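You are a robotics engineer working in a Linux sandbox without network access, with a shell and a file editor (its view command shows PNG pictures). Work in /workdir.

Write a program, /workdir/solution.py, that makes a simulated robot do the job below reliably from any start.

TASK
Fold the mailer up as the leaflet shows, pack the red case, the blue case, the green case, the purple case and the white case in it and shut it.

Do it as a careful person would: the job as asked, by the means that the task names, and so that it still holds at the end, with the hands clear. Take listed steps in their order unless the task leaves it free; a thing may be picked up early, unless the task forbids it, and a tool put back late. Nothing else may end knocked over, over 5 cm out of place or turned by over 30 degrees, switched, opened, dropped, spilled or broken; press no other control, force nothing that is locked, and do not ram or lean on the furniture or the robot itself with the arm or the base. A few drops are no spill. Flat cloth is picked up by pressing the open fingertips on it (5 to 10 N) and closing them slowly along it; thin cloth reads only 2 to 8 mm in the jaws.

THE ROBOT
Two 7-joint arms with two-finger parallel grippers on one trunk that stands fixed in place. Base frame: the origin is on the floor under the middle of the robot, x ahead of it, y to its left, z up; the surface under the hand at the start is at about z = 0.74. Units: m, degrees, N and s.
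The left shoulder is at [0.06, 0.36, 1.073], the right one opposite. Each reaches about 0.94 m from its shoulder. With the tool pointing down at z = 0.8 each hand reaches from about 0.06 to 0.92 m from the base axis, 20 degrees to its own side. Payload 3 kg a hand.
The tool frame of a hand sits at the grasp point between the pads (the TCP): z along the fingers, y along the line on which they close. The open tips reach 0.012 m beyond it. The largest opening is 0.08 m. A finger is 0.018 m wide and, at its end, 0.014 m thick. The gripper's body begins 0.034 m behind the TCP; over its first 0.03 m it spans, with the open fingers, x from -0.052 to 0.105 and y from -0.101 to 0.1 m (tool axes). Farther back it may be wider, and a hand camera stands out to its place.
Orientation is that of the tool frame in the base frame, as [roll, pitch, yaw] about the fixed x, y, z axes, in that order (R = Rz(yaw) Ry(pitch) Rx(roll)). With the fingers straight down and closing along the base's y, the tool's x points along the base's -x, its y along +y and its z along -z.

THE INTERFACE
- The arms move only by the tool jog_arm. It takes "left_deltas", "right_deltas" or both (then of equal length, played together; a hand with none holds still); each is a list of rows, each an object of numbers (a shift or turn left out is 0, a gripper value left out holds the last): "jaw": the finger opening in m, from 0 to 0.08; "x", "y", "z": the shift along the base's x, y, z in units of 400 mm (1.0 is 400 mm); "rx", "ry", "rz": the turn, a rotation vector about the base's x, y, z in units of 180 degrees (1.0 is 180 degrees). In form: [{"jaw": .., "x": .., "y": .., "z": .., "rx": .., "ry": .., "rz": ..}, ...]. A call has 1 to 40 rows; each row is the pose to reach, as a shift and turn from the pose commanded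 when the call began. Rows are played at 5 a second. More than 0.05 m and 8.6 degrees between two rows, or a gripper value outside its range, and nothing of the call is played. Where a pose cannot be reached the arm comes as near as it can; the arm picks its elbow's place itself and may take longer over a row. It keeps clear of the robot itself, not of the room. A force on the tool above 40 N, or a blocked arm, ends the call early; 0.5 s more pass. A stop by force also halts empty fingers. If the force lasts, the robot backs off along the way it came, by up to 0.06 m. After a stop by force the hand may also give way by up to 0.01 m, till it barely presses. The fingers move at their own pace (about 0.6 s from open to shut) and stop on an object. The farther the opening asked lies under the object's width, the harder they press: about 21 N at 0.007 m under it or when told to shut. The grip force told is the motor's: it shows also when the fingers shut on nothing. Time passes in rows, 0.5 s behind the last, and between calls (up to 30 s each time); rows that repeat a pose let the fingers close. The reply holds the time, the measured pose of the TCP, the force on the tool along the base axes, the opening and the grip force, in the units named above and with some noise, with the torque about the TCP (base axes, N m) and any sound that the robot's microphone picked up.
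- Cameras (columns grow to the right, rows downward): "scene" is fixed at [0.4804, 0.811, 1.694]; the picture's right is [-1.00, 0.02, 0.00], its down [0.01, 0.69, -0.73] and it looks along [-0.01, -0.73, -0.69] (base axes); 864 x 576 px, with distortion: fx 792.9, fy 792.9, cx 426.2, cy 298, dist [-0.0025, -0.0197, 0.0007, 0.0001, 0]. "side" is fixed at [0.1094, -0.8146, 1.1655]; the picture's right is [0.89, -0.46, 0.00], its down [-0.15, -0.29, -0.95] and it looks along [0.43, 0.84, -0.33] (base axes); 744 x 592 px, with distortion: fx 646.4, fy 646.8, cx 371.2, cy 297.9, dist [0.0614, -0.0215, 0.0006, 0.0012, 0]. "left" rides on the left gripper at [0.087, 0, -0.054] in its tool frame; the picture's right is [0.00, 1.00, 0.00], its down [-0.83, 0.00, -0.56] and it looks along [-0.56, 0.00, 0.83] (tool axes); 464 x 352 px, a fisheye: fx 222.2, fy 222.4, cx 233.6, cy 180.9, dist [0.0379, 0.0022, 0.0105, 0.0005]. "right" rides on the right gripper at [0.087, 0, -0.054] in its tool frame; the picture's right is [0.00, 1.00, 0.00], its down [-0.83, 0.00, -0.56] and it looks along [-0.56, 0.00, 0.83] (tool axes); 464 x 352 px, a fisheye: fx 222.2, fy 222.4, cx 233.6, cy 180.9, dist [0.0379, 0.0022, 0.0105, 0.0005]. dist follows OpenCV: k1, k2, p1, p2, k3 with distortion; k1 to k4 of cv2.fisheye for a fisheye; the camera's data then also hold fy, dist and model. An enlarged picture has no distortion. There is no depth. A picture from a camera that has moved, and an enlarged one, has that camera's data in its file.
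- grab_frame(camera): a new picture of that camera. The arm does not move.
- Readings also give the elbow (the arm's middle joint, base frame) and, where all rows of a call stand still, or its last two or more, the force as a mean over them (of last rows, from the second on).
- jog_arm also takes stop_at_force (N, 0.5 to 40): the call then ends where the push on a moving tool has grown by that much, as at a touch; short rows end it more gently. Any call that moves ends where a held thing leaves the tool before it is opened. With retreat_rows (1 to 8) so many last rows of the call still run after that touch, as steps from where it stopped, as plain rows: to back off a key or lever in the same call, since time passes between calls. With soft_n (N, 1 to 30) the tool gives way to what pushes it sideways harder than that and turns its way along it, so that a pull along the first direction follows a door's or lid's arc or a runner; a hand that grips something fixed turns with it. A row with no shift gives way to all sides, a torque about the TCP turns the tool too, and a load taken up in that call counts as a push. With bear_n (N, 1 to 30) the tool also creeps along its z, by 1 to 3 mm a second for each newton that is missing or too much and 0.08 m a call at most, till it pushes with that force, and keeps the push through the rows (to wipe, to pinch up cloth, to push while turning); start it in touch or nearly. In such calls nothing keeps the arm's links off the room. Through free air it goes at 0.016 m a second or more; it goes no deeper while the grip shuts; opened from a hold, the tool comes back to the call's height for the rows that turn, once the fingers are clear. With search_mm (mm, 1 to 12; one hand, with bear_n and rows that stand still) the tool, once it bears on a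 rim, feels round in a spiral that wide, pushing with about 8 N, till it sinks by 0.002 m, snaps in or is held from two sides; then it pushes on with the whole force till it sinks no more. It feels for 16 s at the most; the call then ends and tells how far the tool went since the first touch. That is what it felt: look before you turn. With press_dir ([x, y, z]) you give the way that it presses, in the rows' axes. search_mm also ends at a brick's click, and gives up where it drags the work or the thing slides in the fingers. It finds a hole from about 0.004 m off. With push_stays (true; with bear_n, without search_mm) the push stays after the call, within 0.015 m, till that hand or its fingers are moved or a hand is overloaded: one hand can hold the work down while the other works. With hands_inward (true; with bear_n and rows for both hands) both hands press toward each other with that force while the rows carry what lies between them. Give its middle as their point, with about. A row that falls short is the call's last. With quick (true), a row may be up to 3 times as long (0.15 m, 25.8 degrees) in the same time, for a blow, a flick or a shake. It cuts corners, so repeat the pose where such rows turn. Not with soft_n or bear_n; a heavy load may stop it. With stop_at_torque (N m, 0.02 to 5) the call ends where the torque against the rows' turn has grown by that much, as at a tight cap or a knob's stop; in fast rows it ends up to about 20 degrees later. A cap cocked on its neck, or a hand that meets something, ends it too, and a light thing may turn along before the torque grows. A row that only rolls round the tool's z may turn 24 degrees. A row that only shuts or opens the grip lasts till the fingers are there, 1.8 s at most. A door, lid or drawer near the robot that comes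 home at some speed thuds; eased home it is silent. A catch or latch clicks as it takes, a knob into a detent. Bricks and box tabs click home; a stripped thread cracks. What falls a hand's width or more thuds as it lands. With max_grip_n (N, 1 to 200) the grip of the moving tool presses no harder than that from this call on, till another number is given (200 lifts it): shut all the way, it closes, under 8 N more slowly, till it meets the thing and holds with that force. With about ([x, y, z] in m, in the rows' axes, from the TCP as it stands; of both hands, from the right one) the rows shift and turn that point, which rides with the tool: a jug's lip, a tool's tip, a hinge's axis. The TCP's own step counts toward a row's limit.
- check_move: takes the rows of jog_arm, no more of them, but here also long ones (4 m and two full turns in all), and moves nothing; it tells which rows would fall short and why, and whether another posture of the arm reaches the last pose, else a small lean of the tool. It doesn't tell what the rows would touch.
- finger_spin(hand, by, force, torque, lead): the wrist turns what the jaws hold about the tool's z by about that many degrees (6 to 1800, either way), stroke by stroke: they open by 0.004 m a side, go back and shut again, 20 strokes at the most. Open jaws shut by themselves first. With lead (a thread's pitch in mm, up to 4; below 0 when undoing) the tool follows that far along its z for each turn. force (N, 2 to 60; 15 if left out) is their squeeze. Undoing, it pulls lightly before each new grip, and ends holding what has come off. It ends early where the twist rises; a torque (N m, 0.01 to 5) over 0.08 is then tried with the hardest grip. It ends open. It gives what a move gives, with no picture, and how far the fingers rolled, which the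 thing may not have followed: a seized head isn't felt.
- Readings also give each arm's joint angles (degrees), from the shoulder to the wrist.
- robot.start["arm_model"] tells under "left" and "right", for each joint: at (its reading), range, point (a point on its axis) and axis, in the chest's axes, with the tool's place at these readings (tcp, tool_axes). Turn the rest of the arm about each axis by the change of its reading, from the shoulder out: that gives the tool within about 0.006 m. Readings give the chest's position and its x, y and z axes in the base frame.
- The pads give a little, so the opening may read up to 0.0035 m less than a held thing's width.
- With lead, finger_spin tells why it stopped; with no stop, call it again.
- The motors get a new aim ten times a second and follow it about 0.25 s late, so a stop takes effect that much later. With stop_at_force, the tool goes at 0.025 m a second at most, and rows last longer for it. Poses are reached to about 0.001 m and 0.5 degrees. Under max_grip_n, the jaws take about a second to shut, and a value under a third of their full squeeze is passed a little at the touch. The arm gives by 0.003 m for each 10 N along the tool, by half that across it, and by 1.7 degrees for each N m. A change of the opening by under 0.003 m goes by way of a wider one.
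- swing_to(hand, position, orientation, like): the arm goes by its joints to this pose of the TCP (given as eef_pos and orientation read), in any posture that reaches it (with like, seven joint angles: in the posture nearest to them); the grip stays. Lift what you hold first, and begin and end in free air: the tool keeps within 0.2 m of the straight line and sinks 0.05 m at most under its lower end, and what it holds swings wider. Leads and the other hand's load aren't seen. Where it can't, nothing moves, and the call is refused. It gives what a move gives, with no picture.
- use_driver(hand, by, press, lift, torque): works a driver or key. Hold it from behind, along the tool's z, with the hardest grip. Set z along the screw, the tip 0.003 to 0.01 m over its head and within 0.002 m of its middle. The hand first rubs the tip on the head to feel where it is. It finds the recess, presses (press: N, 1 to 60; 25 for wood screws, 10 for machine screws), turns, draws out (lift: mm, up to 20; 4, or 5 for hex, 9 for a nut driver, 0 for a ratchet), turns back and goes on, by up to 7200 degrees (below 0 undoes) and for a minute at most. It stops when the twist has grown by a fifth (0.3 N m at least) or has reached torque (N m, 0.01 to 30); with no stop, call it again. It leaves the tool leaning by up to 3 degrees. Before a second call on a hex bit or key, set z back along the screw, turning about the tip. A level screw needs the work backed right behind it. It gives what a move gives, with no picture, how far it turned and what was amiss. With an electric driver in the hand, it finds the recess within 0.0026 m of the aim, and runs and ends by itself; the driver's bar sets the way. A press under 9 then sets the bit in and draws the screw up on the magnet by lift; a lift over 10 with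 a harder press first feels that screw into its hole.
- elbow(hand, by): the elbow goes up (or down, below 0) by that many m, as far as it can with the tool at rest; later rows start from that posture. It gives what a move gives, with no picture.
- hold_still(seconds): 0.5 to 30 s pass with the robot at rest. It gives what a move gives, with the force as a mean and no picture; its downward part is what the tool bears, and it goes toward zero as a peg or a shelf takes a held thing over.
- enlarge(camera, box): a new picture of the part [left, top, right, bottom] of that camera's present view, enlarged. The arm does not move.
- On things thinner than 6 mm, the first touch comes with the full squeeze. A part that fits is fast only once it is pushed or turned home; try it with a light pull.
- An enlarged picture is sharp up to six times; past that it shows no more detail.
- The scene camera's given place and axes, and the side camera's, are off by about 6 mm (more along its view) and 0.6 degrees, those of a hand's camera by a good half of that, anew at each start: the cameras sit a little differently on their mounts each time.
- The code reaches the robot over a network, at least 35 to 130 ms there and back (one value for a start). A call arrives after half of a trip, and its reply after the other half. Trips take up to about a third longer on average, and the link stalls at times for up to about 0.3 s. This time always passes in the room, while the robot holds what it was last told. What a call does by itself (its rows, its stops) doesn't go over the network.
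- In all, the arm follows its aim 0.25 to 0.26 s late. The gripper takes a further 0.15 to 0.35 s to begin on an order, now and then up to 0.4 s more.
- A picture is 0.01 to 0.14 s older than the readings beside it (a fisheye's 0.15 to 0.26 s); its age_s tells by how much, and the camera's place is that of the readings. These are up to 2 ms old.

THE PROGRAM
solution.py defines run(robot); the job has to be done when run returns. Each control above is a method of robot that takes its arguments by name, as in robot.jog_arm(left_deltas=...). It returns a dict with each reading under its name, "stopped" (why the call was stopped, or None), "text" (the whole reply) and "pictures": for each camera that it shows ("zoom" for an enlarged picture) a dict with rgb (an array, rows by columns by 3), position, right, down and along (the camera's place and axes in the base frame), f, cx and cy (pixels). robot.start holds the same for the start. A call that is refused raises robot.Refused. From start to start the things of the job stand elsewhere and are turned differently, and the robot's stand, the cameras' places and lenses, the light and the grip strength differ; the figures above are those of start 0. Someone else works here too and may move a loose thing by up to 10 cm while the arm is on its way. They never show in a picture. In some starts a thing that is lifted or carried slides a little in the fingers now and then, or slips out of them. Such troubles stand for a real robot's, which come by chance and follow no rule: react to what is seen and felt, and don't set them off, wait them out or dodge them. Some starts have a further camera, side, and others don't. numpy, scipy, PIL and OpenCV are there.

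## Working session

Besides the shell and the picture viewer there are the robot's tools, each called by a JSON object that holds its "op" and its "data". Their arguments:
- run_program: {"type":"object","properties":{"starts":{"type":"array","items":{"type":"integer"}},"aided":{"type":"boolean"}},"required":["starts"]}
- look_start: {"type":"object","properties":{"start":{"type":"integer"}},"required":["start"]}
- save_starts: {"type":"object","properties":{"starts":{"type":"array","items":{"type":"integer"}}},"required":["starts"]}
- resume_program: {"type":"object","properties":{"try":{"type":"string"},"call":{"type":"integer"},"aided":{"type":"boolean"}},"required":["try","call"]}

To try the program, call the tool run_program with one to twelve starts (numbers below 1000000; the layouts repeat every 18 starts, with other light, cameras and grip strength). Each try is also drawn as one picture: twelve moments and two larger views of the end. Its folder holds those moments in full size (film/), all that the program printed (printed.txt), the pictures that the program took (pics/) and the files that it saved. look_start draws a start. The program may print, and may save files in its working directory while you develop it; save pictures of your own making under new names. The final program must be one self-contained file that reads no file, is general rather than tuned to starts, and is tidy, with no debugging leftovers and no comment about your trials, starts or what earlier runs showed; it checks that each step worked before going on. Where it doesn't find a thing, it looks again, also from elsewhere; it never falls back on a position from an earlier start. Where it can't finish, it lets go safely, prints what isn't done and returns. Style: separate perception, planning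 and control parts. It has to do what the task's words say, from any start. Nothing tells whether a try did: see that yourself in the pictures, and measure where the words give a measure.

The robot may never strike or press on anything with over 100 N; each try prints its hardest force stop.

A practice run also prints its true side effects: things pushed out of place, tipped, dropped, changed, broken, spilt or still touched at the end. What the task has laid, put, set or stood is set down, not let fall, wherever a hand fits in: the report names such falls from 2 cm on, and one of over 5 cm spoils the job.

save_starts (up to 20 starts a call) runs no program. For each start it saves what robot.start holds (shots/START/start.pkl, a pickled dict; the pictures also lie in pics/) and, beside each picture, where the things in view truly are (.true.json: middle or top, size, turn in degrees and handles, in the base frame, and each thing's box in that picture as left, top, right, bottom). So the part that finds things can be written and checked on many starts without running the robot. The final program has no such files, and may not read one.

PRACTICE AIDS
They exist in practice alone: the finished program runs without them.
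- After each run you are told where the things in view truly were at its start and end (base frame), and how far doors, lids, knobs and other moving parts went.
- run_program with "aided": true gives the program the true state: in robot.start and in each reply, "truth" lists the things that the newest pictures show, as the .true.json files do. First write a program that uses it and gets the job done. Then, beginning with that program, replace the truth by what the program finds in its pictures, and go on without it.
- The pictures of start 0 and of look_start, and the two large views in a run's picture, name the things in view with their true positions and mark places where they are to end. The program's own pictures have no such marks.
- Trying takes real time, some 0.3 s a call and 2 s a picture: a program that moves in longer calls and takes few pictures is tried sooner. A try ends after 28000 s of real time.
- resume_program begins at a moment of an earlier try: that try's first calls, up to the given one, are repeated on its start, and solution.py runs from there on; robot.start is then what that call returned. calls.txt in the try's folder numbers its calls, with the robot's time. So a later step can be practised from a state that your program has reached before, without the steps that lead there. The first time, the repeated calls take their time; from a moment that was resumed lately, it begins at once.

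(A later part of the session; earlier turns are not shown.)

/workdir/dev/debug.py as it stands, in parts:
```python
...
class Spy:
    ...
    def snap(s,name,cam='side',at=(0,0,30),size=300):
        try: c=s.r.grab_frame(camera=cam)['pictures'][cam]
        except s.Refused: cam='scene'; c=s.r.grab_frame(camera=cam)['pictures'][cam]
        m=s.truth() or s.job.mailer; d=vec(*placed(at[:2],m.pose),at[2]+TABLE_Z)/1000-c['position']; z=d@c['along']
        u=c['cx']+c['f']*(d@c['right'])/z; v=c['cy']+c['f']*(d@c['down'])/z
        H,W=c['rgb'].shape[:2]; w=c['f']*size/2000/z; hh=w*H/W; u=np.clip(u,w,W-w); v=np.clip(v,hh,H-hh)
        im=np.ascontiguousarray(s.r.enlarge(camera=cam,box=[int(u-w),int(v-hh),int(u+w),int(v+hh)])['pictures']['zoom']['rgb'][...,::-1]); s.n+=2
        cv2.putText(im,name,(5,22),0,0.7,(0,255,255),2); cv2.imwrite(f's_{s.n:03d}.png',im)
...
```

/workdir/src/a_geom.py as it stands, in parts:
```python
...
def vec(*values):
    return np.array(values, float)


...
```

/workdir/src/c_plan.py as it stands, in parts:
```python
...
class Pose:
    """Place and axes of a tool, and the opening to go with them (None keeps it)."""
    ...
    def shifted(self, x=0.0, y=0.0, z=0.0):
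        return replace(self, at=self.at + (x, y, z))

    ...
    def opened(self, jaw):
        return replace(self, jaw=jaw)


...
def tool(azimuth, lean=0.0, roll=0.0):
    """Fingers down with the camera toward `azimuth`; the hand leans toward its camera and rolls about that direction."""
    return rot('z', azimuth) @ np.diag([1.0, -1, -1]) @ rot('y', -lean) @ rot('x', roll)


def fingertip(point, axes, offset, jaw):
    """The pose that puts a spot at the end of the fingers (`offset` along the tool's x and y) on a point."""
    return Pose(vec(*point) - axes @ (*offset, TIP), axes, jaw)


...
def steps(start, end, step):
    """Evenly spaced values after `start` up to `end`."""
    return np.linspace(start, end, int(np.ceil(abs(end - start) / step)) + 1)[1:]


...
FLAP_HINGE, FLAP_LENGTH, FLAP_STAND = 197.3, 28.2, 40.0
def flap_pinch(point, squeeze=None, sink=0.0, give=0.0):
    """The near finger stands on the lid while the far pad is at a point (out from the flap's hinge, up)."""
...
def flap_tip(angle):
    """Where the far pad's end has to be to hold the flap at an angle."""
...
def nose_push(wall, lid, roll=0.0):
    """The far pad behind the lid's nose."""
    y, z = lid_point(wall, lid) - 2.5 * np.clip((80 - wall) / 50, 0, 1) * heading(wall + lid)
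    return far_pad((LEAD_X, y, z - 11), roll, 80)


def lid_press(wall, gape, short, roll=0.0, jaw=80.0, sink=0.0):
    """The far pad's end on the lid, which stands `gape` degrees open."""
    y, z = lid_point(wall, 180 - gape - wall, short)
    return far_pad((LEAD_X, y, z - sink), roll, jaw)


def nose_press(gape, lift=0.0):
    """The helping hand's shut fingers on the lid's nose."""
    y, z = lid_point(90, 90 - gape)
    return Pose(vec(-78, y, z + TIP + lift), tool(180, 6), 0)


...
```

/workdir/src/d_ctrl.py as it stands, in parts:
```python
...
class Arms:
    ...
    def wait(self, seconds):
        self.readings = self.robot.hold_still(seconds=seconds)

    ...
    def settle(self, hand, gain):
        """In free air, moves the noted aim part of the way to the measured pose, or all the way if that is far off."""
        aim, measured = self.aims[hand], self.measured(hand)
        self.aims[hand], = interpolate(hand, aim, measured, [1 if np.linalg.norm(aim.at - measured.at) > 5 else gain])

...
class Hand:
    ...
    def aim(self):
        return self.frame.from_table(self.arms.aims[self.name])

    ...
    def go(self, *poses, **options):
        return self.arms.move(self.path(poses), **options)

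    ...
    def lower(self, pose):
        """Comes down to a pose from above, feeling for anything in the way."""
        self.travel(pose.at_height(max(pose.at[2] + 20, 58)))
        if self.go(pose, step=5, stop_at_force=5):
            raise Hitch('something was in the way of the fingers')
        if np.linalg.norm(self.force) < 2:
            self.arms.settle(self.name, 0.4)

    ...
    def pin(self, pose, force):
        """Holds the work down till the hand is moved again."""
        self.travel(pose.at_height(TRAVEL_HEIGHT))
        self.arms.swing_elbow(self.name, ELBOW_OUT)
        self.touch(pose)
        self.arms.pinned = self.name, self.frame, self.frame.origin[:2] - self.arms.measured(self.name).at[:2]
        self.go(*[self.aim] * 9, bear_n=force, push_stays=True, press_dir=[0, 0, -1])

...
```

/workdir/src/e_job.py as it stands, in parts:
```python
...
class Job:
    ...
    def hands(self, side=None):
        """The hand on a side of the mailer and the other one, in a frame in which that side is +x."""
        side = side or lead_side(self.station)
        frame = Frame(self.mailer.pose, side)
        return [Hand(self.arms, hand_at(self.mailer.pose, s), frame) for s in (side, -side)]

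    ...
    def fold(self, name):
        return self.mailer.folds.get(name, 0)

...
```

View /workdir/runs/052_start4/s_04.png

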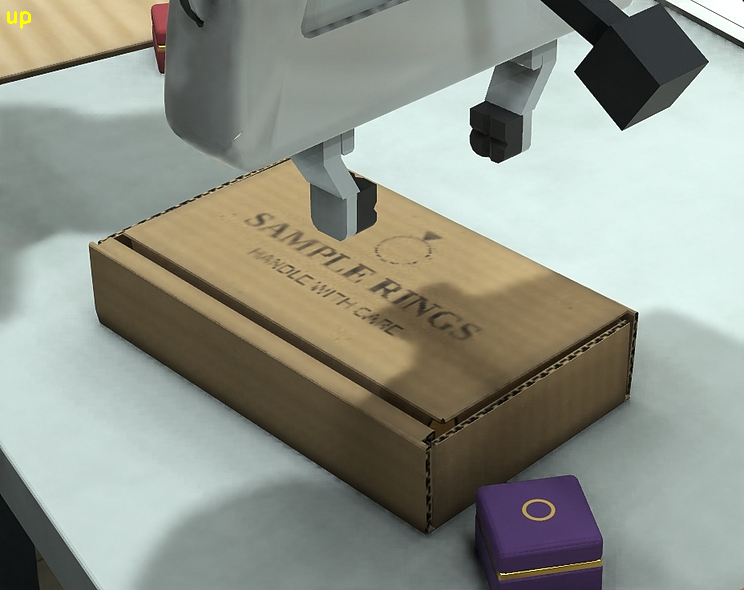

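```bash
cd /workdir; ./lg 066_start4 '6' 'travel' | cut -c1-170; grep -n "class Crease" -A28 runs/039_start4/solution.py | head -80; cat runs/039_start4/log.txt | cut -c1-170 | tail -22
```

```text
== 066_start4
#### 6 folding the flap and the back wall (call 217, 540 s)
219 548s lower<hold_front_wall |r -55,-54.2,26.9 F0,-2,-0 j30.1 | 
220 549s grip<hold_front_wall |r -54,-53.7,27.0 F-0,-0,-0 j9.0 | 
221 551s tip_mailer<hold_front_wall |r -55,-55.8,26.7 F0,0,-0 j9.0 |  M-0.9,-0.1,-92 t4
223 556s lower<crease_flap |l 41,196.4,19.7 F-0,0,-0 j74.7 |  touch
  PRINT Looking again: something was in the way of the fingers
224 558s grip<let_go |r 384,-9.9,26.7 F0,-0,-0 j27.1 |  M442.0,42.0,-92 t0
  FIT 2v matched 0.97 cpu 1.1 err [-0.3  0.5 -0.8] w+=102/94 w-=102/94 f=3/0
  CASES  red:[561. 286.] m0.75 e1.8 a-5
  CASES  blue:[751. 234.] m0.87 e3.4 a1
  CASES  white:[802.  77.] m0.64 e206.3 a-14
230 570s lower<hold_front_wall |r -55,-54.2,26.3 F2,-0,1 j29.5 | 
231 571s grip<hold_front_wall |r -55,-53.4,26.2 F0,0,0 j9.3 | 
232 573s tip_mailer<hold_front_wall |r -55,-54.9,26.9 F0,0,0 j9.3 |  M-0.5,0.4,-93 t4
234 578s lower<crease_flap |l 40,195.8,20.0 F0,1,0 j75.5 | 
235 579s crease_flap<flap |l 42,195.3,20.5 F0,2,1 j58.0 |r y-56.4 F2 |  M-0.6,-1.6,-93 t4
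236 581s crease_flap<flap |l 42,189.7,17.8 F4,8,4 j58.1 |r y-58.7 F9 | iw=100 l=5 f=13 M-1.8,-5.6,-92 t1
237 582s crease_flap<flap |l 41,190.1,14.4 F4,4,13 j58.3 |r y-58.5 F10 | f=17
238 590s crease_flap<flap |l 41,168.7,25.2 F2,11,13 j27.4 |r y-58.5 F10 | bw=-5 f=111
239 592s wait<crease_flap |l y167.6 F15 |r y-58.4 F9 | f=116
240 594s crease_flap<flap |l 40,183.5,23.1 F2,2,12 j54.9 |r y-57.8 F7 | f=63
241 595s crease_flap<flap |l 41,181.2,84.3 F-1,-1,-0 j55.3 | l=-0 M-0.5,0.4,-93 t4
242 597s tip_mailer<flap |r -54,-53.1,27.3 F0,0,0 j9.0 |  M0.5,0.3,-93 t1
243 598s grip<let_go |r 386,-8.7,26.8 F0,0,0 j27.5 | iw=97
  FIT 2v matched 0.91 cpu 1.3 err [-0.8  0.9 -0.4] w+=102/94 w-=100/94 f=59/63
  CASES  blue:[751. 234.] m0.87 e3.4 a2
  CASES  white:[805. 175.] m0.61 e302.9 a-9
249 610s lower<hold_front_wall |r -55,-52.1,27.8 F-1,0,-0 j30.3 | 
250 612s grip<hold_front_wall |r -55,-52.0,27.7 F0,0,-0 j9.3 | wt=83
251 613s tip_mailer<hold_front_wall |r -55,-54.7,27.4 F1,0,-0 j9.3 |  M-0.8,0.9,-93 t4
253 618s lower<raise_back_wall |l 61,175.6,22.5 F-0,-0,0 j80.3 | 
254 620s raise_back_wall<back_wall |l 63,145.0,58.9 F2,4,-0 j80.3 |r y-56.8 F6 | l=10 M-1.0,-2.1,-93 t4
255 621s tip_mailer<raise_back_wall |l y144.0 F4 |r -54,-54.0,27.4 F-2,-3,3 j9.1 | l=12 M0.0,-1.2,-93 t1
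256 626s raise_back_wall<back_wall |l 61,164.3,144.0 F0,0,-0 j80.3 |r y-52.4 F4 | l=1 M0.2,0.8,-93 t0
257 628s grip<let_go |r 385,-7.0,26.8 F-0,-0,1 j27.2 | 
  FIT 2v matched 0.98 cpu 1.6 err [ 0.2 -0.2 -0.9] w+=102/94 w-=101/94 bw=26/26
  CASES  white:[913. 107.] m0.62 e281.1 a20
start t=402 |l [-124.   149.5   97.7] F[-0.7  0.8 -1.1] j0.0 |r [ 60.4 149.8  92.3] F[-0.2 -0.1 -1. ] j0.1 |M[0. 0. 2.] -75.0 t0 | llw=92 rlw=103
dragged t=411 |r [ -1.2 -69.7  15. ] F[-0.4  2.4  6.3] j49.2 |M[ -1.2 -70.1   1. ] -74.0 t0 | 
handle g36.6 M[ 0.2 -0.5  0. ] t=421 |l [-55.4 -51.5  29.6] F[ 1.   0.1 -0.1] j9.1 |M[-0.4  2.2  2. ] -74.0 t0 | rlw=103
tilted t=422 |l [-55.4 -53.9  29.6] F[-0.1  1.5  0.3] j9.5 |M[-0.4  2.2  6. ] -74.0 t4 | rlw=103
 over t=424 |r [ 40.5 195.8  19.5] F[ 0.8 -0.9  1.8] j74.5 |M[-0.7  1.2  6. ] -74.0 t4 | bw=-2 l=-1 rlw=103
 bite du -11.4 g3.1 M[ 0.7 -0.2  0. ] t=425 |r [ 42.  195.7  20.3] F[2.3 6.9 1. ] j57.6 |M[-0.6 -1.9  5. ] -74.0 t3 | bw=-1 l=-1 rlw=103
 down g5.0 M[-0.9 -0.4 -2. ] t=427 |r [ 43.  189.6  18.2] F[ 3.6 13.5  3.1] j58.2 |M[-0.4 -5.1  2. ] -74.0 t1 | bw=-3 l=5 lf=12 rlw=103
 press g4.4 M[-5.1  0.  -1.8] t=429 |r [ 43.4 189.5  14.7] F[ 4.6  7.8 12. ] j57.8 |M[-0.4 -5.1  2. ] -75.0 t1 | bw=-3 l=2 lf=18 rlw=103
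 30 g13.2 M[-4.2 -0.5 -1.4] t=431 |r [ 43.4 188.3  16.9] F[ 7.4  8.6 13. ] j56.7 |M[-0.4 -5.1  2. ] -75.0 t1 | bw=-3 l=2 lf=27 rlw=103
 60 g4.4 M[-1.5 -0.3 -2. ] t=434 |r [ 43.  182.6  23.9] F[ 4.9  8.4 14. ] j47.5 |M[-0.4 -5.1  2. ] -74.0 t1 | bw=-4 l=3 lf=58 rlw=103
 90 g0.0 M[-0.2 -0.6  0.4] t=437 |r [ 42.2 173.4  25.7] F[ 4.  10.6 10.4] j35.1 |M[-0.4 -5.1  2. ] -74.0 t1 | bw=-4 l=3 lf=94 rlw=103
 111 g0.1 M[-0.4 -1.   0.4] t=439 |r [ 41.7 167.7  25.1] F[ 1.9  9.3 12.8] j24.7 |M[-1.1 -3.8  2. ] -75.0 t1 | bw=-4 l=3 lf=117 rlw=103
 back t=444 |r [ 40.9 182.2  22.6] F[ 2.9 -0.7 14.7] j55.3 |M[-0.8 -2.9  3. ] -75.0 t1 | bw=-5 l=4 lf=65 rlw=103
 done t=446 |r [ 41.1 181.7 102.6] F[-0.2  0.2 -0.3] j55.6 |M[-0.7  1.2  5. ] -74.0 t3 | bw=-2 lf=65 rlw=103
```

```bash
cd /workdir; cat > x/d1.py <<'E'
def crease_flap(hand):
    preload, top = vec(-11.4, 0), 165
    hand.lower(flap_pinch((FLAP_LENGTH + 8, -8), 2, -12))
    hand.go(flap_pinch((FLAP_LENGTH + 8, -8), 2, -10))
    hand.go(*[flap_pinch((FLAP_LENGTH, -8), 12, -10)] * 5, max_grip_n=15)
    hand.go(*[flap_pinch(preload + (FLAP_LENGTH - k, 9.5 * k - 8), None, 10 * k - 10) for k in steps(0, 1, 0.2)])
    hand.go(*[flap_pinch(preload + (FLAP_LENGTH - 1, 1.5), None, 8, 1.2)] * 2, step=2)
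    path, jaw = [], 100
    for angle in range(21, top + 1, 3):
        pose = flap_pinch(preload + flap_tip(angle), np.interp(angle, (20, 45, 80), (6, 4, 1.5)), 8, 1.2)
        if pose.jaw < jaw - 3.2 or angle == top:
            jaw = pose.jaw
        path.append(pose.opened(jaw))
        if angle in (60,111,126,141,153,165): hand.go(*path); path=[]
    SPY.snap('165','side',(40,190,15),140)
    hand.arms.wait(10)
    clear = preload + (0.9 * FLAP_LENGTH, 0.6 * FLAP_LENGTH)
    hand.go(*[flap_pinch(preload + flap_tip(a), 0, 8, 1.2) for a in (150,135,120,105,90,90)], *[flap_pinch(clear, 0, 8, 1.2)] * 2)
    hand.go(flap_pinch(clear, None, -2), flap_pinch(clear, None, -60), step=15)
Job.pack=lambda s:None
def shut(self):
    lead, helper = self.hands(); wall=self.fold('back wall')
    helper.pin(fingertip((-85, -57.9, 39.6), tool(-90, 20), (-4.5, 0), 0), 20)
    lead.lower(nose_push(wall - 5, 0).shifted(y=12))
    lead.go(nose_push(wall - 5, 0), nose_push(wall, 0), nose_push(wall + 3, 5),
            *[nose_push(angle, 13) for angle in steps(wall + 4, 82, 4)])
    lead.go(*[lid_press(83, 85, 42)] * 2, step=6)
    lead.go(*[lid_press(np.interp(gape, (70, 85), (90, 84)), gape, np.interp(gape, (62, 72, 85), (56, 45, 42)),
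                        np.interp(gape, (62, 75), (-7, 0))) for gape in np.arange(82, 61, -2.5)])
    helper.go(helper.aim.shifted(z=18), helper.aim.shifted(y=-40, z=36), Pose(vec(-190, -20, 130), tool(180)), step=20)
    helper.go(Pose(vec(-190, 20, 190), tool(180, 6)), nose_press(70, 30), nose_press(70, 30))
    helper.arms.settle(helper.name, 0.5)
    helper.go(nose_press(70, 3), *[nose_press(gape) for gape in (67, 64, 61, 58)])
    lead.go(lead.aim.shifted(y=20,z=40),Pose(vec(190,20,190),tool(0)))
    for a,b in (58,40),(40,24),(24,16),(16,12),(12,8),(8,4),(4,0),(0,-3):
        helper.go(*[nose_press(g).shifted(y=np.interp(g,(0,24),(16,0))) for g in steps(a,b,3)])
        if b in (16,0): SPY.snap(str(b),'side',(0,-30,40),260)
    self.arms.wait(3)
    helper.go(helper.aim.shifted(z=10),step=2); self.arms.wait(2); helper.go(helper.aim.shifted(z=60),step=10); self.arms.wait(10)
    SPY.snap('end','side',(0,-30,40),260)
Job.shut=shut
E
./mk dev 8 066_start4 6 x/d1.py; cat show
```

```text
resume /workdir/runs/066_start4 call 217
#!/usr/bin/env python3
import sys,glob,os,cv2,numpy as np
d=sorted(glob.glob('/workdir/runs/*'),key=lambda x:int(os.path.basename(x).split('_')[0]))[-1] if len(sys.argv)<2 or sys.argv[1]=='-' else glob.glob('/workdir/runs/'+sys.argv[1]+'*')[0]
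print(d)
for f in glob.glob(d+'/**/log.txt',recursive=True): print(open(f).read())
fs=sorted(glob.glob(d+'/**/s_*.png',recursive=True))
if fs:
    cols=2 if len(fs)<=4 else 3 if len(fs)<=9 else 4
    w={2:700,3:520,4:420}[cols];h=w*3//4-20
    ims=[cv2.resize(cv2.imread(f),(w,h),interpolation=cv2.INTER_AREA) for f in fs]
    while len(ims)%cols: ims.append(np.zeros_like(ims[0]))
    cv2.imwrite('/workdir/v/m.png',np.vstack([np.hstack(ims[i:i+cols]) for i in range(0,len(ims),cols)]))
```

{"op": "resume_program", "data": {"try": "066_start4", "call": 217, "aided": true}}

```text
start 4: the program ran to its end; ended at 576 s after 20 calls; force stops 0; side effects: none; picture: runs/067_start4/film.png
truly, at the start (base frame, m): mailer middle [0.547, 0.011, 0.741], turned -76.0 degrees; red case middle [0.559, 0.287, 0.753], turned -109.0 degrees; mailer inside top [0.549, 0.012, 0.743], turned -76.0 degrees; blue case middle [0.748, 0.236, 0.753], turned 63.0 degrees; green case middle [0.633, 0.238, 0.753], turned -141.0 degrees; purple case middle [0.435, -0.18, 0.753], turned -25.0 degrees; white case middle [0.752, -0.123, 0.753], turned 8.0 degrees; mailer right back ear middle [0.647, -0.083, 0.741], turned to 0.0 degrees (shut 90.0, open 0.0); mailer right side middle [0.575, -0.101, 0.741], turned to 0.0 degrees (shut 90.0, open 0.0); mailer right lid wing middle [0.716, -0.056, 0.741], turned to 0.0 degrees (shut 90.0, open 0.0); wooden cloth tray middle [0.564, -0.32, 0.76], turned -90.0 degrees; mailer right front ear middle [0.501, -0.118, 0.741], turned to 0.0 degrees (shut 90.0, open 0.0); mailer back wall middle [0.621, 0.029, 0.741], turned to -0.0 degrees (shut 90.0, open 0.0); mailer lid middle [0.689, 0.045, 0.741], turned to -0.0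 degrees (shut 90.0, open 0.0); casting flask middle [0.734, 0.48, 0.816], turned 90.0 degrees; mailer lid flap middle [0.752, 0.061, 0.741], turned to 0.0 degrees (shut 90.0, open 0.0)
truly, at the end (base frame, m): mailer middle [0.449, 0.043, 0.742], turned -92.0 degrees; red case middle [0.559, 0.287, 0.753], turned -109.0 degrees; mailer inside top [0.451, 0.043, 0.743], turned -92.0 degrees; blue case middle [0.748, 0.236, 0.753], turned 63.0 degrees; green case middle [0.633, 0.238, 0.753], turned -141.0 degrees; purple case middle [0.435, -0.18, 0.753], turned -25.0 degrees; white case middle [0.752, -0.123, 0.753], turned 8.0 degrees; mailer right back ear middle [0.501, -0.033, 0.759], turned to 87.4 degrees (shut 90.0, open 0.0); mailer right lid wing middle [0.594, -0.052, 0.755], turned to 95.8 degrees (shut 90.0, open 0.0); mailer left back ear middle [0.503, 0.117, 0.76], turned to 94.6 degrees (shut 90.0, open 0.0); mailer left lid wing middle [0.599, 0.13, 0.755], turned to 94.9 degrees (shut 90.0, open 0.0); mailer left side middle [0.452, 0.14, 0.76], turned to 90.1 degrees (shut 90.0, open 0.0); mailer right side middle [0.446, -0.053, 0.76], turned to 91.3 degrees (shut 90.0, open 0.0); mailer back wall middle [0.524, 0.041, 0.742], turned to -0.3 degrees (shut 90.0, open 0.0); mailer lid middle [0.594, 0.039, 0.742], turned to 0.3 degrees (shut 90.0, open 0.0); mailer left front ear middle [0.396, 0.119, 0.76], turned to 85.7 degrees (shut 90.0, open 0.0)
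truly, parts that move: mailer right back ear turns from 90 (shut) to 0 (open) degrees: 0 at the start, -68.6 to 151.7 on the way, 87.4 at the end; mailer right side turns from 90 (shut) to 0 (open) degrees: 0 at the start, 0 to 157.2 on the way, 91.3 at the end; mailer right lid wing turns from 90 (shut) to 0 (open) degrees: 0 at the start, 0 to 160.5 on the way, 95.8 at the end; mailer right front ear turns from 90 (shut) to 0 (open) degrees: 0 at the start, -68.6 to 150.9 on the way, 87 at the end; mailer back wall turns from 90 (shut) to 0 (open) degrees: -0 at the start, -0.3 to 1.4 on the way, -0.3 at the end; mailer lid turns from 90 (shut) to 0 (open) degrees: -0 at the start, -0.1 to 0.3 on the way, 0.3 at the end; mailer lid flap turns from 90 (shut) to 0 (open) degrees: 0 at the start, 0 to 0.4 on the way, 0.4 at the end; mailer left back ear turns from 90 (shut) to 0 (open) degrees: 0 at the start, -68.2 to 164 on the way, 94.6 at the end
Looking again: something was in the way of the fingers
Looking again: something was in the way of the fingers
Looking again: something was in the way of the fingers
Looking again: something was in the way of the fingers
FAILED it did not work in 4 tries
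```

```bash
cd /workdir; cat runs/067_start4/log.txt | cut -c1-200 | head -30; wc -l runs/067_start4/calls.txt; sed -n 212,226p runs/067_start4/calls.txt; sed -n 212,226p runs/066_start4/calls.txt
```

```text
#### 6 folding the flap and the back wall (call 217, 541 s)
218 543s travel<travel |l 191,34.7,201.7 F0,1,-0 j79.5 |r -55,-50.0,57.0 F-0,0,0 j30.6 | fw=53 wt=58 iw=50 s+=92 fe+=88 be+=87 w+=96 s-=90 fe-=87 be-=95 w-=95 M0.1,1.8,-92 t0
219 545s lower<hold_front_wall |r -55,-51.7,49.8 F-1,-1,3 j30.6 | fw=46 wt=68 iw=54 touch
  PRINT Looking again: something was in the way of the fingers
220 547s travel<views |l -130,93.5,170.6 F0,0,-0 j79.5 |r 131,104.5,168.2 F-0,0,-0 j79.8 | 
  FIT 2v matched 0.82 cpu 1.2 err [-0.3  0.5 -0.7] fw=89/46 wt=81/68 iw=97/54 w+=102/96 w-=102/95 f=4/-99
  CASES  blue:[751. 234.] m0.87 e3.4 a1
  CASES  white:[800.  34.] m0.58 e164.1 a-14
223 553s travel<travel |l 185,88.3,201.0 F-0,1,-0 j79.5 |r -54,-55.3,57.6 F-0,-0,0 j30.7 | wt=58 iw=50
224 554s lower<hold_front_wall |r -54,-52.9,48.5 F0,0,2 j30.7 | fw=40 wt=69 iw=57 touch
  PRINT Looking again: something was in the way of the fingers
225 557s travel<views |l -129,92.8,171.5 F0,0,-0 j79.5 |r 130,106.5,170.6 F0,0,-0 j80.0 | 
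  FIT 2v matched 0.81 cpu 1.5 err [-0.5  1.  -0.4] fw=89/40 wt=81/69 iw=97/57 w+=103/96 w-=102/95 f=3/-99
  CASES  red:[561. 286.] m0.70 e2.0 a-6
  CASES  blue:[751. 234.] m0.87 e3.4 a1
  CASES  white:[799.  90.] m0.61 e217.9 a-27
228 562s travel<travel |l 184,90.4,201.1 F-0,0,-1 j79.5 |r -55,-53.2,57.6 F-0,0,0 j29.6 | wt=58 iw=50
229 564s lower<hold_front_wall |r -55,-52.3,48.6 F-0,-1,2 j29.5 | fw=37 wt=68 iw=59 touch
  PRINT Looking again: something was in the way of the fingers
230 566s travel<views |l -130,94.3,171.1 F0,0,-0 j79.5 |r 131,106.6,169.0 F0,1,0 j80.0 | 
  FIT 2v matched 0.81 cpu 1.2 err [-0.6  1.  -0.3] fw=89/37 wt=81/68 iw=97/59 w+=102/96 w-=102/95 f=3/-99
  CASES  red:[561. 286.] m0.77 e1.8 a-5
  CASES  blue:[751. 234.] m0.87 e3.4 a2
  CASES  white:[801.  68.] m0.62 e197.2 a-8
233 572s travel<travel |l 185,91.9,201.0 F-0,1,1 j79.5 |r -55,-55.6,57.8 F0,1,-0 j29.9 | fw=42 wt=58 iw=50
234 573s lower<hold_front_wall |r -54,-53.8,48.2 F1,0,1 j29.9 | fw=35 wt=65 iw=56 M0.2,4.6,-92 t0 touch
  PRINT Looking again: something was in the way of the fingers
235 576s travel<views |l -130,94.1,171.2 F0,-0,-0 j79.5 |r 128,105.8,166.9 F0,0,0 j79.5 | 
  FIT 2v matched 0.79 cpu 1.4 err [-0.7  1.2 -0.3] fw=89/35 wt=81/65 iw=97/56 w+=103/96 w-=102/95 f=4/-99
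  CASES  red:[561. 286.] m0.70 e1.8 a-7
237 runs/067_start4/calls.txt
212 533.0 s jog_arm
213 534.5 s jog_arm
214 538.1 s jog_arm
215 538.2 s grab_frame
216 538.3 s grab_frame
217 540.6 s swing_to
218 543.2 s jog_arm
219 544.6 s jog_arm
220 547.4 s jog_arm
221 547.5 s grab_frame
222 547.7 s grab_frame
223 552.7 s jog_arm
224 554.1 s jog_arm
225 556.9 s jog_arm
226 557.0 s grab_frame
212 533.6 s jog_arm
213 535.0 s jog_arm
214 537.8 s jog_arm
215 537.9 s grab_frame
216 538.0 s grab_frame
217 540.3 s swing_to
218 545.6 s jog_arm
219 547.7 s jog_arm
220 549.3 s jog_arm
221 550.7 s jog_arm
222 553.5 s jog_arm
223 556.0 s jog_arm
224 557.5 s jog_arm
225 560.1 s jog_arm
226 562.9 s jog_arm
```

View /workdir/runs/067_start4/film.png

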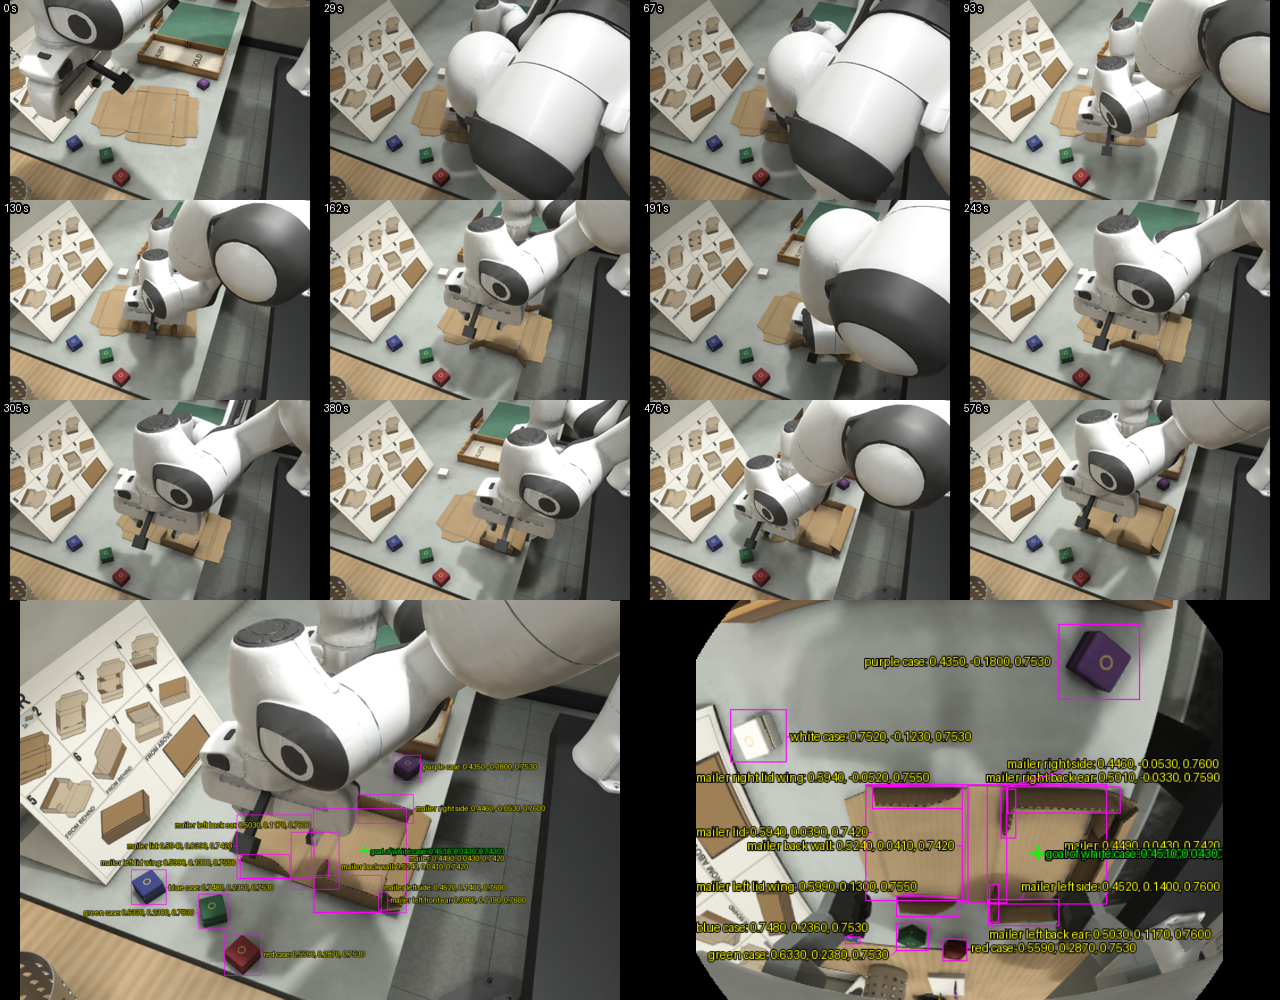

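```bash
cd /workdir; for s in 4 0 13; do ./lg 066_start$s '4' 'travel|pin_card|swing|touch<pin|lower<touch' | cut -c1-150 | awk '/press_inner/{c++} c>4 || /PRINT|FIT/'; done; grep -l "click" runs/0[2-4]*/log.txt
```

```text
140 353s press_inner_wall<fold_front |l 62,-40.7,35.2 F-0,-3,7 j34.0 |r y84.9 F29 | iw=23
141 356s press_inner_wall<fold_front |l 62,-43.1,30.2 F-1,-5,10 j30.3 |r y85.3 F28 | iw=40 fe-=90 stopped in row 6 (left hand): the held thing left th
142 358s press_inner_wall<fold_front |l 62,-42.5,20.6 F1,2,4 j30.0 |r y84.9 F29 | iw=47
143 360s press_inner_wall<fold_front |l 62,-42.0,17.6 F-0,2,2 j30.4 |r y84.8 F29 | 
144 361s squeeze_front<fold_front |l 62,-45.2,15.9 F-3,4,-0 j26.0 |r y84.8 F29 | iw=56
145 362s squeeze_front<fold_front |l 62,-46.4,16.1 F-3,5,0 j24.4 |r y84.7 F29 | iw=60
146 363s squeeze_front<fold_front |l 61,-48.0,17.5 F-4,5,0 j22.2 |r y84.5 F29 | wt=90 iw=70
147 365s squeeze_front<fold_front |l 61,-50.8,17.2 F-4,5,0 j17.4 |r y84.7 F29 | wt=78 iw=89
148 367s squeeze_front<fold_front |l 61,-51.9,18.6 F-5,7,-4 j15.9 |r y84.8 F29 | wt=75 iw=94
149 368s grip<squeeze_front |l 61,-53.1,18.3 F-4,5,-2 j12.9 |r y84.8 F29 | wt=71 iw=103 M-0.5,-1.2,-92 t1
  PRINT Looking again: the inner wall did not come up against the front wall
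150 371s grip<let_go |l 388,107.1,17.3 F-0,0,-0 j31.2 |r y-24.5 F28 | wt=79 iw=100
151 373s let_go<fold_front |l 389,108.4,108.6 F0,1,0 j31.2 |r y-24.5 F27 | 
  FIT 2v matched 0.99 cpu 1.8 err [ 0.  -0.1 -0.4] fw=89/89 wt=81/80 iw=97/99
160 397s press_inner_wall<fold_front |l y84.8 F29 |r 61,-39.5,35.7 F-1,3,6 j32.5 | iw=23
161 400s press_inner_wall<fold_front |l y84.8 F29 |r 61,-40.6,28.4 F-0,3,3 j31.5 | iw=36
162 401s press_inner_wall<fold_front |l y84.9 F30 |r 62,-40.9,23.5 F0,4,3 j30.9 | iw=43 stopped in row 6 (right hand): the held thing left the tool; t
163 403s press_inner_wall<fold_front |l y84.9 F29 |r 62,-41.5,17.4 F-0,3,2 j30.9 | iw=48
164 404s squeeze_front<fold_front |l y84.7 F29 |r 62,-44.0,16.3 F-1,4,0 j27.2 | fw=89 iw=54
165 406s squeeze_front<fold_front |l y84.8 F29 |r 61,-45.6,16.2 F-2,5,0 j25.2 | iw=59
166 408s squeeze_front<fold_front |l y84.6 F29 |r 61,-47.9,16.7 F-2,4,0 j21.8 | wt=89 iw=72
167 410s squeeze_front<fold_front |l y84.9 F29 |r 60,-49.1,17.5 F-2,6,0 j19.3 | wt=82 iw=82 M-0.6,-0.5,-93 t0
168 411s squeeze_front<fold_front |l y84.8 F30 |r 60,-49.9,18.8 F-4,8,-3 j17.8 | wt=79 iw=87
169 412s grip<squeeze_front |l y84.9 F30 |r 60,-51.0,19.1 F-3,7,-2 j15.9 | wt=75 iw=94
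  PRINT Looking again: the inner wall did not come up against the front wall
170 415s grip<let_go |l y-3.9 F29 |r 376,-121.1,19.1 F2,-0,-0 j34.5 | fw=87 iw=81
171 416s let_go<fold_front |l y-3.9 F28 |r 374,-122.4,109.4 F0,-0,-0 j34.0 | wt=58 iw=51 fe+=88
  FIT 2v matched 0.96 cpu 2.0 err [-1.5  0.2 -0.5] fw=54/53 wt=60/58 iw=48/51
152 384s press_inner_wall<fold_front |l y84.5 F27 |r 62,-39.4,35.3 F0,0,7 j32.9 | iw=23
153 386s press_inner_wall<fold_front |l y84.5 F27 |r 61,-40.6,29.9 F1,-2,8 j30.4 | iw=34
154 388s press_inner_wall<fold_front |l y84.5 F27 |r 62,-40.5,23.4 F-1,-2,7 j30.9 | iw=42
155 389s press_inner_wall<fold_front |l y84.5 F27 |r 63,-40.9,19.6 F-1,-0,5 j30.8 | iw=46
156 390s squeeze_front<fold_front |l y84.5 F27 |r 62,-42.2,19.4 F-0,-1,5 j28.6 | iw=51 fe+=90 stopped in row 3 (right hand): the held thing left the t
157 392s squeeze_front<fold_front |l y84.4 F27 |r 62,-44.8,18.9 F1,5,5 j24.3 | iw=57
158 393s squeeze_front<fold_front |l y84.2 F27 |r 61,-46.8,19.2 F-1,6,4 j23.4 | iw=60
159 394s squeeze_front<fold_front |l y84.2 F27 |r 61,-47.4,19.1 F-1,8,3 j22.7 | wt=94 iw=63
160 396s squeeze_front<fold_front |l y83.6 F29 |r 60,-51.6,20.0 F-3,7,0 j18.3 | wt=82 iw=83 M-1.4,-1.3,-89 t0
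161 397s grip<squeeze_front |l y84.5 F29 |r 60,-50.8,19.9 F-2,6,0 j18.0 | 
  PRINT Looking again: the inner wall did not come up against the front wall
162 399s grip<let_go |l y-16.5 F29 |r 542,-143.9,21.1 F2,0,1 j35.7 | fw=87 iw=72
163 401s let_go<fold_front |l y-16.5 F26 |r 540,-145.5,107.7 F-0,-2,-0 j35.9 | wt=58 iw=44 fe+=87
  FIT 2v matched 0.99 cpu 1.5 err [-0.9 -0.1 -0.3] fw=53/53 wt=52/58 iw=51/44
runs/035_start4/log.txt
```

```bash
cd /workdir; for r in 033 034 035; do echo == $r; cat runs/${r}_*/log.txt | cut -c1-200 | tail -16; done; sed -n '/^def run/,$p' runs/035_start4/solution.py; ls runs/035_start4 runs/034_start4
```

```text
== 033
right_moment: [0.0, 0.02, 0.0]
right_opening: 0.0094
right_grasp_force: 17.8
right_joint angles: [10.4, 35.9, 19.6, 123.1, -27.3, 25.3, -52.9]
right_elbow: [0.2983, -0.2865, 1.2811]
right joints allow a turn about the tool's z of: [230.0, -180.0]
chest position: [-0.0, 0.0002, 1.0731]
chest axes: [[1.0, 0.0, 0.0], [0.0, 1.0, 0.0], [0.0, 0.0, 1.0]]
stops so far: 1, the hardest at 41 N
press t=279 |r [ 62.1 -53.1  19.3] F[ 1.2 -1.1  5. ] j9.4 |M[-1.   0.2  1. ] -76.0 t0 | fw=90 iw=108 lbe=89 ls=88 rbe=85 rfe=90 rs=88 wt=72
press t=280 |r [ 62.  -52.9  19.2] F[ 1.2 -2.7  7.5] j9.4 |M[-1.   0.2  1. ] -76.0 t0 | fw=90 iw=108 lbe=89 ls=88 rbe=85 rfe=90 rs=88 wt=72
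press t=281 |r [ 62.  -52.9  19.2] F[ 1.6 -1.6 11. ] j9.4 |M[-1.   0.2  1. ] -76.0 t0 | fw=90 iw=108 lbe=89 ls=88 rbe=85 rfe=90 rs=88 wt=72
press t=282 |r [ 62.  -52.7  19. ] F[-0.3 -6.4 17. ] j9.4 |M[-1.9  0.5  1. ] -76.0 t0 | fw=90 iw=106 lbe=89 ls=88 rbe=85 rfe=90 rs=88 wt=74
press t=283 |r [ 62.1 -52.4  18.3] F[ 2.9 -4.6 19.9] j9.1 |M[-1.9  0.5  1. ] -76.0 t0 | fw=90 iw=101 lbe=89 ls=88 rbe=85 rfe=90 rs=88 wt=80
up t=287 |r [ 62.3 -53.2  90.6] F[ 0.2  0.5 -0.5] j24.3 |M[-1.7  1.5  1. ] -76.0 t0 | fw=89 iw=99 lbe=89 ls=88 rbe=85 rfe=89 rs=88 wt=80
wait t=292 |r [ 62.2 -53.2  90.3] F[ 0.1 -0.3  0.3] j24.3 |M[-1.7  1.5  1. ] -76.0 t0 | fw=89 iw=99 lbe=89 ls=88 rbe=85 rfe=89 rs=88 wt=80
== 034
start t=274 |l [-118.1   38.6  133.5] F[-0.8  0.6 -0.9] j79.6 |r [ 62.5 -53.7  15.7] F[ 0.4  0.2 -0.3] j9.2 |M[0. 0. 2.] -76.0 t0 | fw=90 iw=110 lbe=89 ls=88 rbe=86 rfe=90 rs=88 wt=71
up t=276 |r [ 62.4 -53.   19.8] F[ 0.  -0.4  0.2] j15.9 |M[-0.7 -2.9  2. ] -76.0 t0 | fw=89 iw=98 lbe=89 ls=87 rbe=85 rfe=89 rs=88 wt=72
sq t=278 |r [ 62.3 -53.1  20.2] F[-0.9 -0.8  1.7] j13.5 |M[-1.5 -1.7  2. ] -76.0 t0 | fw=89 iw=101 lbe=89 ls=87 rbe=85 rfe=90 rs=87 wt=72
7.5
press t=280 |r [ 62.  -52.5  18.6] F[ 0.4 -2.5 10.1] j13.6 |M[-1.2 -0.7  1. ] -76.0 t0 | fw=89 iw=101 lbe=89 ls=87 rbe=85 rfe=90 rs=87 wt=72
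press t=281 |r [ 62.  -52.5  16.8] F[ 0.9 -1.9 10.3] j13.7 |M[-1.2 -0.7  1. ] -76.0 t0 | fw=89 iw=101 lbe=89 ls=87 rbe=85 rfe=90 rs=87 wt=72
press t=282 |r [ 62.1 -52.2  15.3] F[-1.2 -1.  10. ] j13.7 |M[-1.2 -0.7  1. ] -76.0 t0 | fw=89 iw=102 lbe=89 ls=87 rbe=85 rfe=90 rs=87 wt=71
press t=283 |r [ 62.1 -52.1  15.2] F[-0.5 -3.9 15.2] j13.6 |M[-1.2 -0.7  1. ] -76.0 t0 | fw=89 iw=102 lbe=89 ls=87 rbe=85 rfe=90 rs=87 wt=71
press t=284 |r [ 62.2 -52.   15. ] F[ 2.2 -6.3 19.9] j13.6 |M[-1.2 -0.7  1. ] -76.0 t0 | fw=89 iw=102 lbe=89 ls=87 rbe=85 rfe=90 rs=87 wt=71
press t=286 |r [ 61.8 -51.3  14.8] F[ 3.2 -8.9 26.1] j13.6 |M[-1.2 -0.7  1. ] -76.0 t0 | fw=89 iw=102 lbe=89 ls=87 rbe=85 rfe=90 rs=87 wt=71
up t=290 |r [ 62.  -52.9  90.1] F[0.1 0.3 0.1] j24.3 |M[ 1.9 -8.7 55. ] -75.0 t16 | fw=87 iw=86 lbe=89 ls=87 rbe=85 rfe=89 rs=87 wt=70
press t=294 |r [  0.3 -42.   46.9] F[0.3 0.8 0. ] j14.9 |M[-61.9   8.2  22. ] -76.0 t8 | bw=3 fw=89 iw=97 lbe=89 ls=87 rbe=85 rfe=89 rs=87 wt=74
press t=295 |r [ -0.2 -41.7  42.6] F[0.1 0.8 0.7] j14.2 |M[-62.8   8.4  19. ] -76.0 t7 | bw=2 fw=89 iw=99 lbe=89 ls=87 rbe=85 rfe=89 rs=87 wt=73
press t=296 |r [ -0.1 -42.   40.2] F[-0.3 -0.  -0.6] j14.3 |M[-62.8   8.4  18. ] -76.0 t6 | bw=2 fw=89 iw=100 lbe=89 ls=87 rbe=85 rfe=89 rs=87 wt=72
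up t=299 |r [  0.2 -42.5  89.6] F[-0.2  0.1 -0.9] j13.9 |M[-62.8   8.4  67. ] -76.0 t7 | fw=89 iw=101 lbe=89 ls=87 rbe=85 rfe=89 rs=87 wt=72
wait t=304 |r [  0.2 -42.5  89.6] F[-0.4 -0.3 -0.3] j13.3 |M[-62.8   8.4  67. ] -76.0 t7 | fw=89 iw=102 lbe=89 ls=87 rbe=85 rfe=89 rs=87 wt=71
== 035
up t=276 |r [ 62.4 -53.   19.8] F[ 0.  -0.4  0.3] j15.9 |M[-0.7 -2.9  2. ] -76.0 t0 | fw=89 iw=98 lbe=89 ls=87 rbe=85 rfe=89 rs=88 wt=72
sq t=278 |r [ 62.3 -53.1  19.7] F[-0.8 -0.6  1.1] j9.4 |M[-1.   0.2  2. ] -76.0 t0 | fw=90 iw=109 lbe=89 ls=88 rbe=85 rfe=90 rs=88 wt=71
15.5
press t=280 |r [ 62.  -52.3  19.2] F[ 0.9 -3.  12.5] j9.4 |M[-1.9  0.5  2. ] -76.0 t0 | fw=90 iw=108 lbe=89 ls=88 rbe=85 rfe=90 rs=88 wt=73
press t=281 |r [ 62.  -52.3  18.7] F[ 2.6 -4.  14.3] j9.2 |M[-1.9  0.5  1. ] -76.0 t0 | fw=90 iw=104 lbe=89 ls=88 rbe=85 rfe=90 rs=88 wt=77
   ! ['heard: click, click']
press t=282 |r [ 61.8 -52.4  18.3] F[ 2.2 -3.4 17.6] j9.2 |M[-1.9  0.5  1. ] -76.0 t0 | fw=90 iw=100 lbe=89 ls=88 rbe=85 rfe=90 rs=88 wt=80
press t=283 |r [ 61.8 -52.1  16.6] F[ 0.1 -5.2 19.1] j9.3 |M[-1.9  0.5  1. ] -76.0 t0 | fw=90 iw=100 lbe=89 ls=88 rbe=85 rfe=90 rs=88 wt=80
press t=285 |r [ 61.6 -52.2  15.1] F[ 2.7 -6.5 21. ] j9.2 |M[-1.7  1.5  1. ] -76.0 t0 | fw=90 iw=100 lbe=89 ls=88 rbe=85 rfe=90 rs=88 wt=80
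press t=286 |r [ 61.6 -51.9  15. ] F[ 2.  -9.4 27.6] j9.2 |M[-1.7  1.5  1. ] -76.0 t0 | fw=90 iw=100 lbe=89 ls=88 rbe=85 rfe=90 rs=88 wt=80
up t=290 |r [ 61.6 -52.5  90. ] F[-0.6  0.2 -0.2] j24.1 |M[-1.7  1.5  1. ] -75.0 t0 | fw=89 iw=99 lbe=89 ls=88 rbe=85 rfe=89 rs=88 wt=80
press t=294 |r [ -0.1 -41.4  51.4] F[ 1.5 -0.2 10. ] j0.0 |M[-2.4  2.7  1. ] -75.0 t0 | fw=89 iw=99 lbe=89 ls=88 rbe=85 rfe=90 rs=88 wt=80
press t=295 |r [ -0.1 -40.6  50.6] F[ 2.7 -2.5 17.6] j0.0 |M[-2.4  2.7  1. ] -75.0 t0 | fw=90 iw=97 lbe=89 ls=88 rbe=85 rfe=91 rs=88 wt=82
press t=296 |r [ -0.2 -40.4  50.3] F[ 2.7 -2.8 21.4] j0.0 |M[-2.4  2.7  1. ] -75.0 t0 | fw=91 iw=96 lbe=89 ls=88 rbe=85 rfe=91 rs=88 wt=83
up t=298 |r [  0.8 -42.2  90.2] F[0.4 0.8 0.7] j0.0 |M[-2.7  1.7  2. ] -75.0 t0 | fw=89 iw=95 lbe=89 ls=88 rbe=85 rfe=89 rs=88 wt=83
wait t=304 |r [  0.4 -42.2  90.1] F[ 0.1 -0.1 -0.5] j0.0 |M[-2.7  1.7  2. ] -75.0 t0 | fw=89 iw=95 lbe=89 ls=88 rbe=85 rfe=89 rs=88 wt=83
def run(robot):
    b=B(robot); b.frame(); b.st('start'); x=62; R=slab(1)
    b.go(right=[((62,-53.5,16),R,15)]*3+[((62,-53.5,20),R,15)],step=10); b.st('up',['right'])
    b.go(right=[((62,-53.5,20),R,0)]*5,max_grip_n=15); b.st('sq',['right']); log(b.r['right_grasp_force'])
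    for z in (14,12,10,8,6,4):
        b.go(right=[((62,-53.5,z),R)]*2,step=1); b.st('press',['right'])
        if b.force('right')[2]>30: break
    b.snap('p','side',(0,-50,30),300)
    b.go(right=[((62,-53.5,16),R)]+[((62,-53.5,16),R,24)]*3+[((62,-53.5,90),R)],step=10); b.st('up',['right'])
    b.go(right=[((0,-42,65),slab(1),0)]*4+[((0,-42,54),slab(1))])
    for z in (47,43,40):
        b.go(right=[((0,-42,z),slab(1))]*2,step=1); b.st('press',['right'])
        if b.force('right')[2]>25: break
    b.go(right=((0,-42,90),slab(1)),step=10); b.st('up',['right'])
    b.still(5); b.st('wait',['right'])
    b.snap('p','side',(0,0,30),300); b.pic('l','left')
runs/034_start4:
calls.txt
film
film.png
log.txt
pics
printed.txt
s_01.png
s_02.png
s_03.png
solution.py

runs/035_start4:
calls.txt
film
film.png
log.txt
pics
printed.txt
s_01.png
s_02.png
s_03.png
solution.py
```

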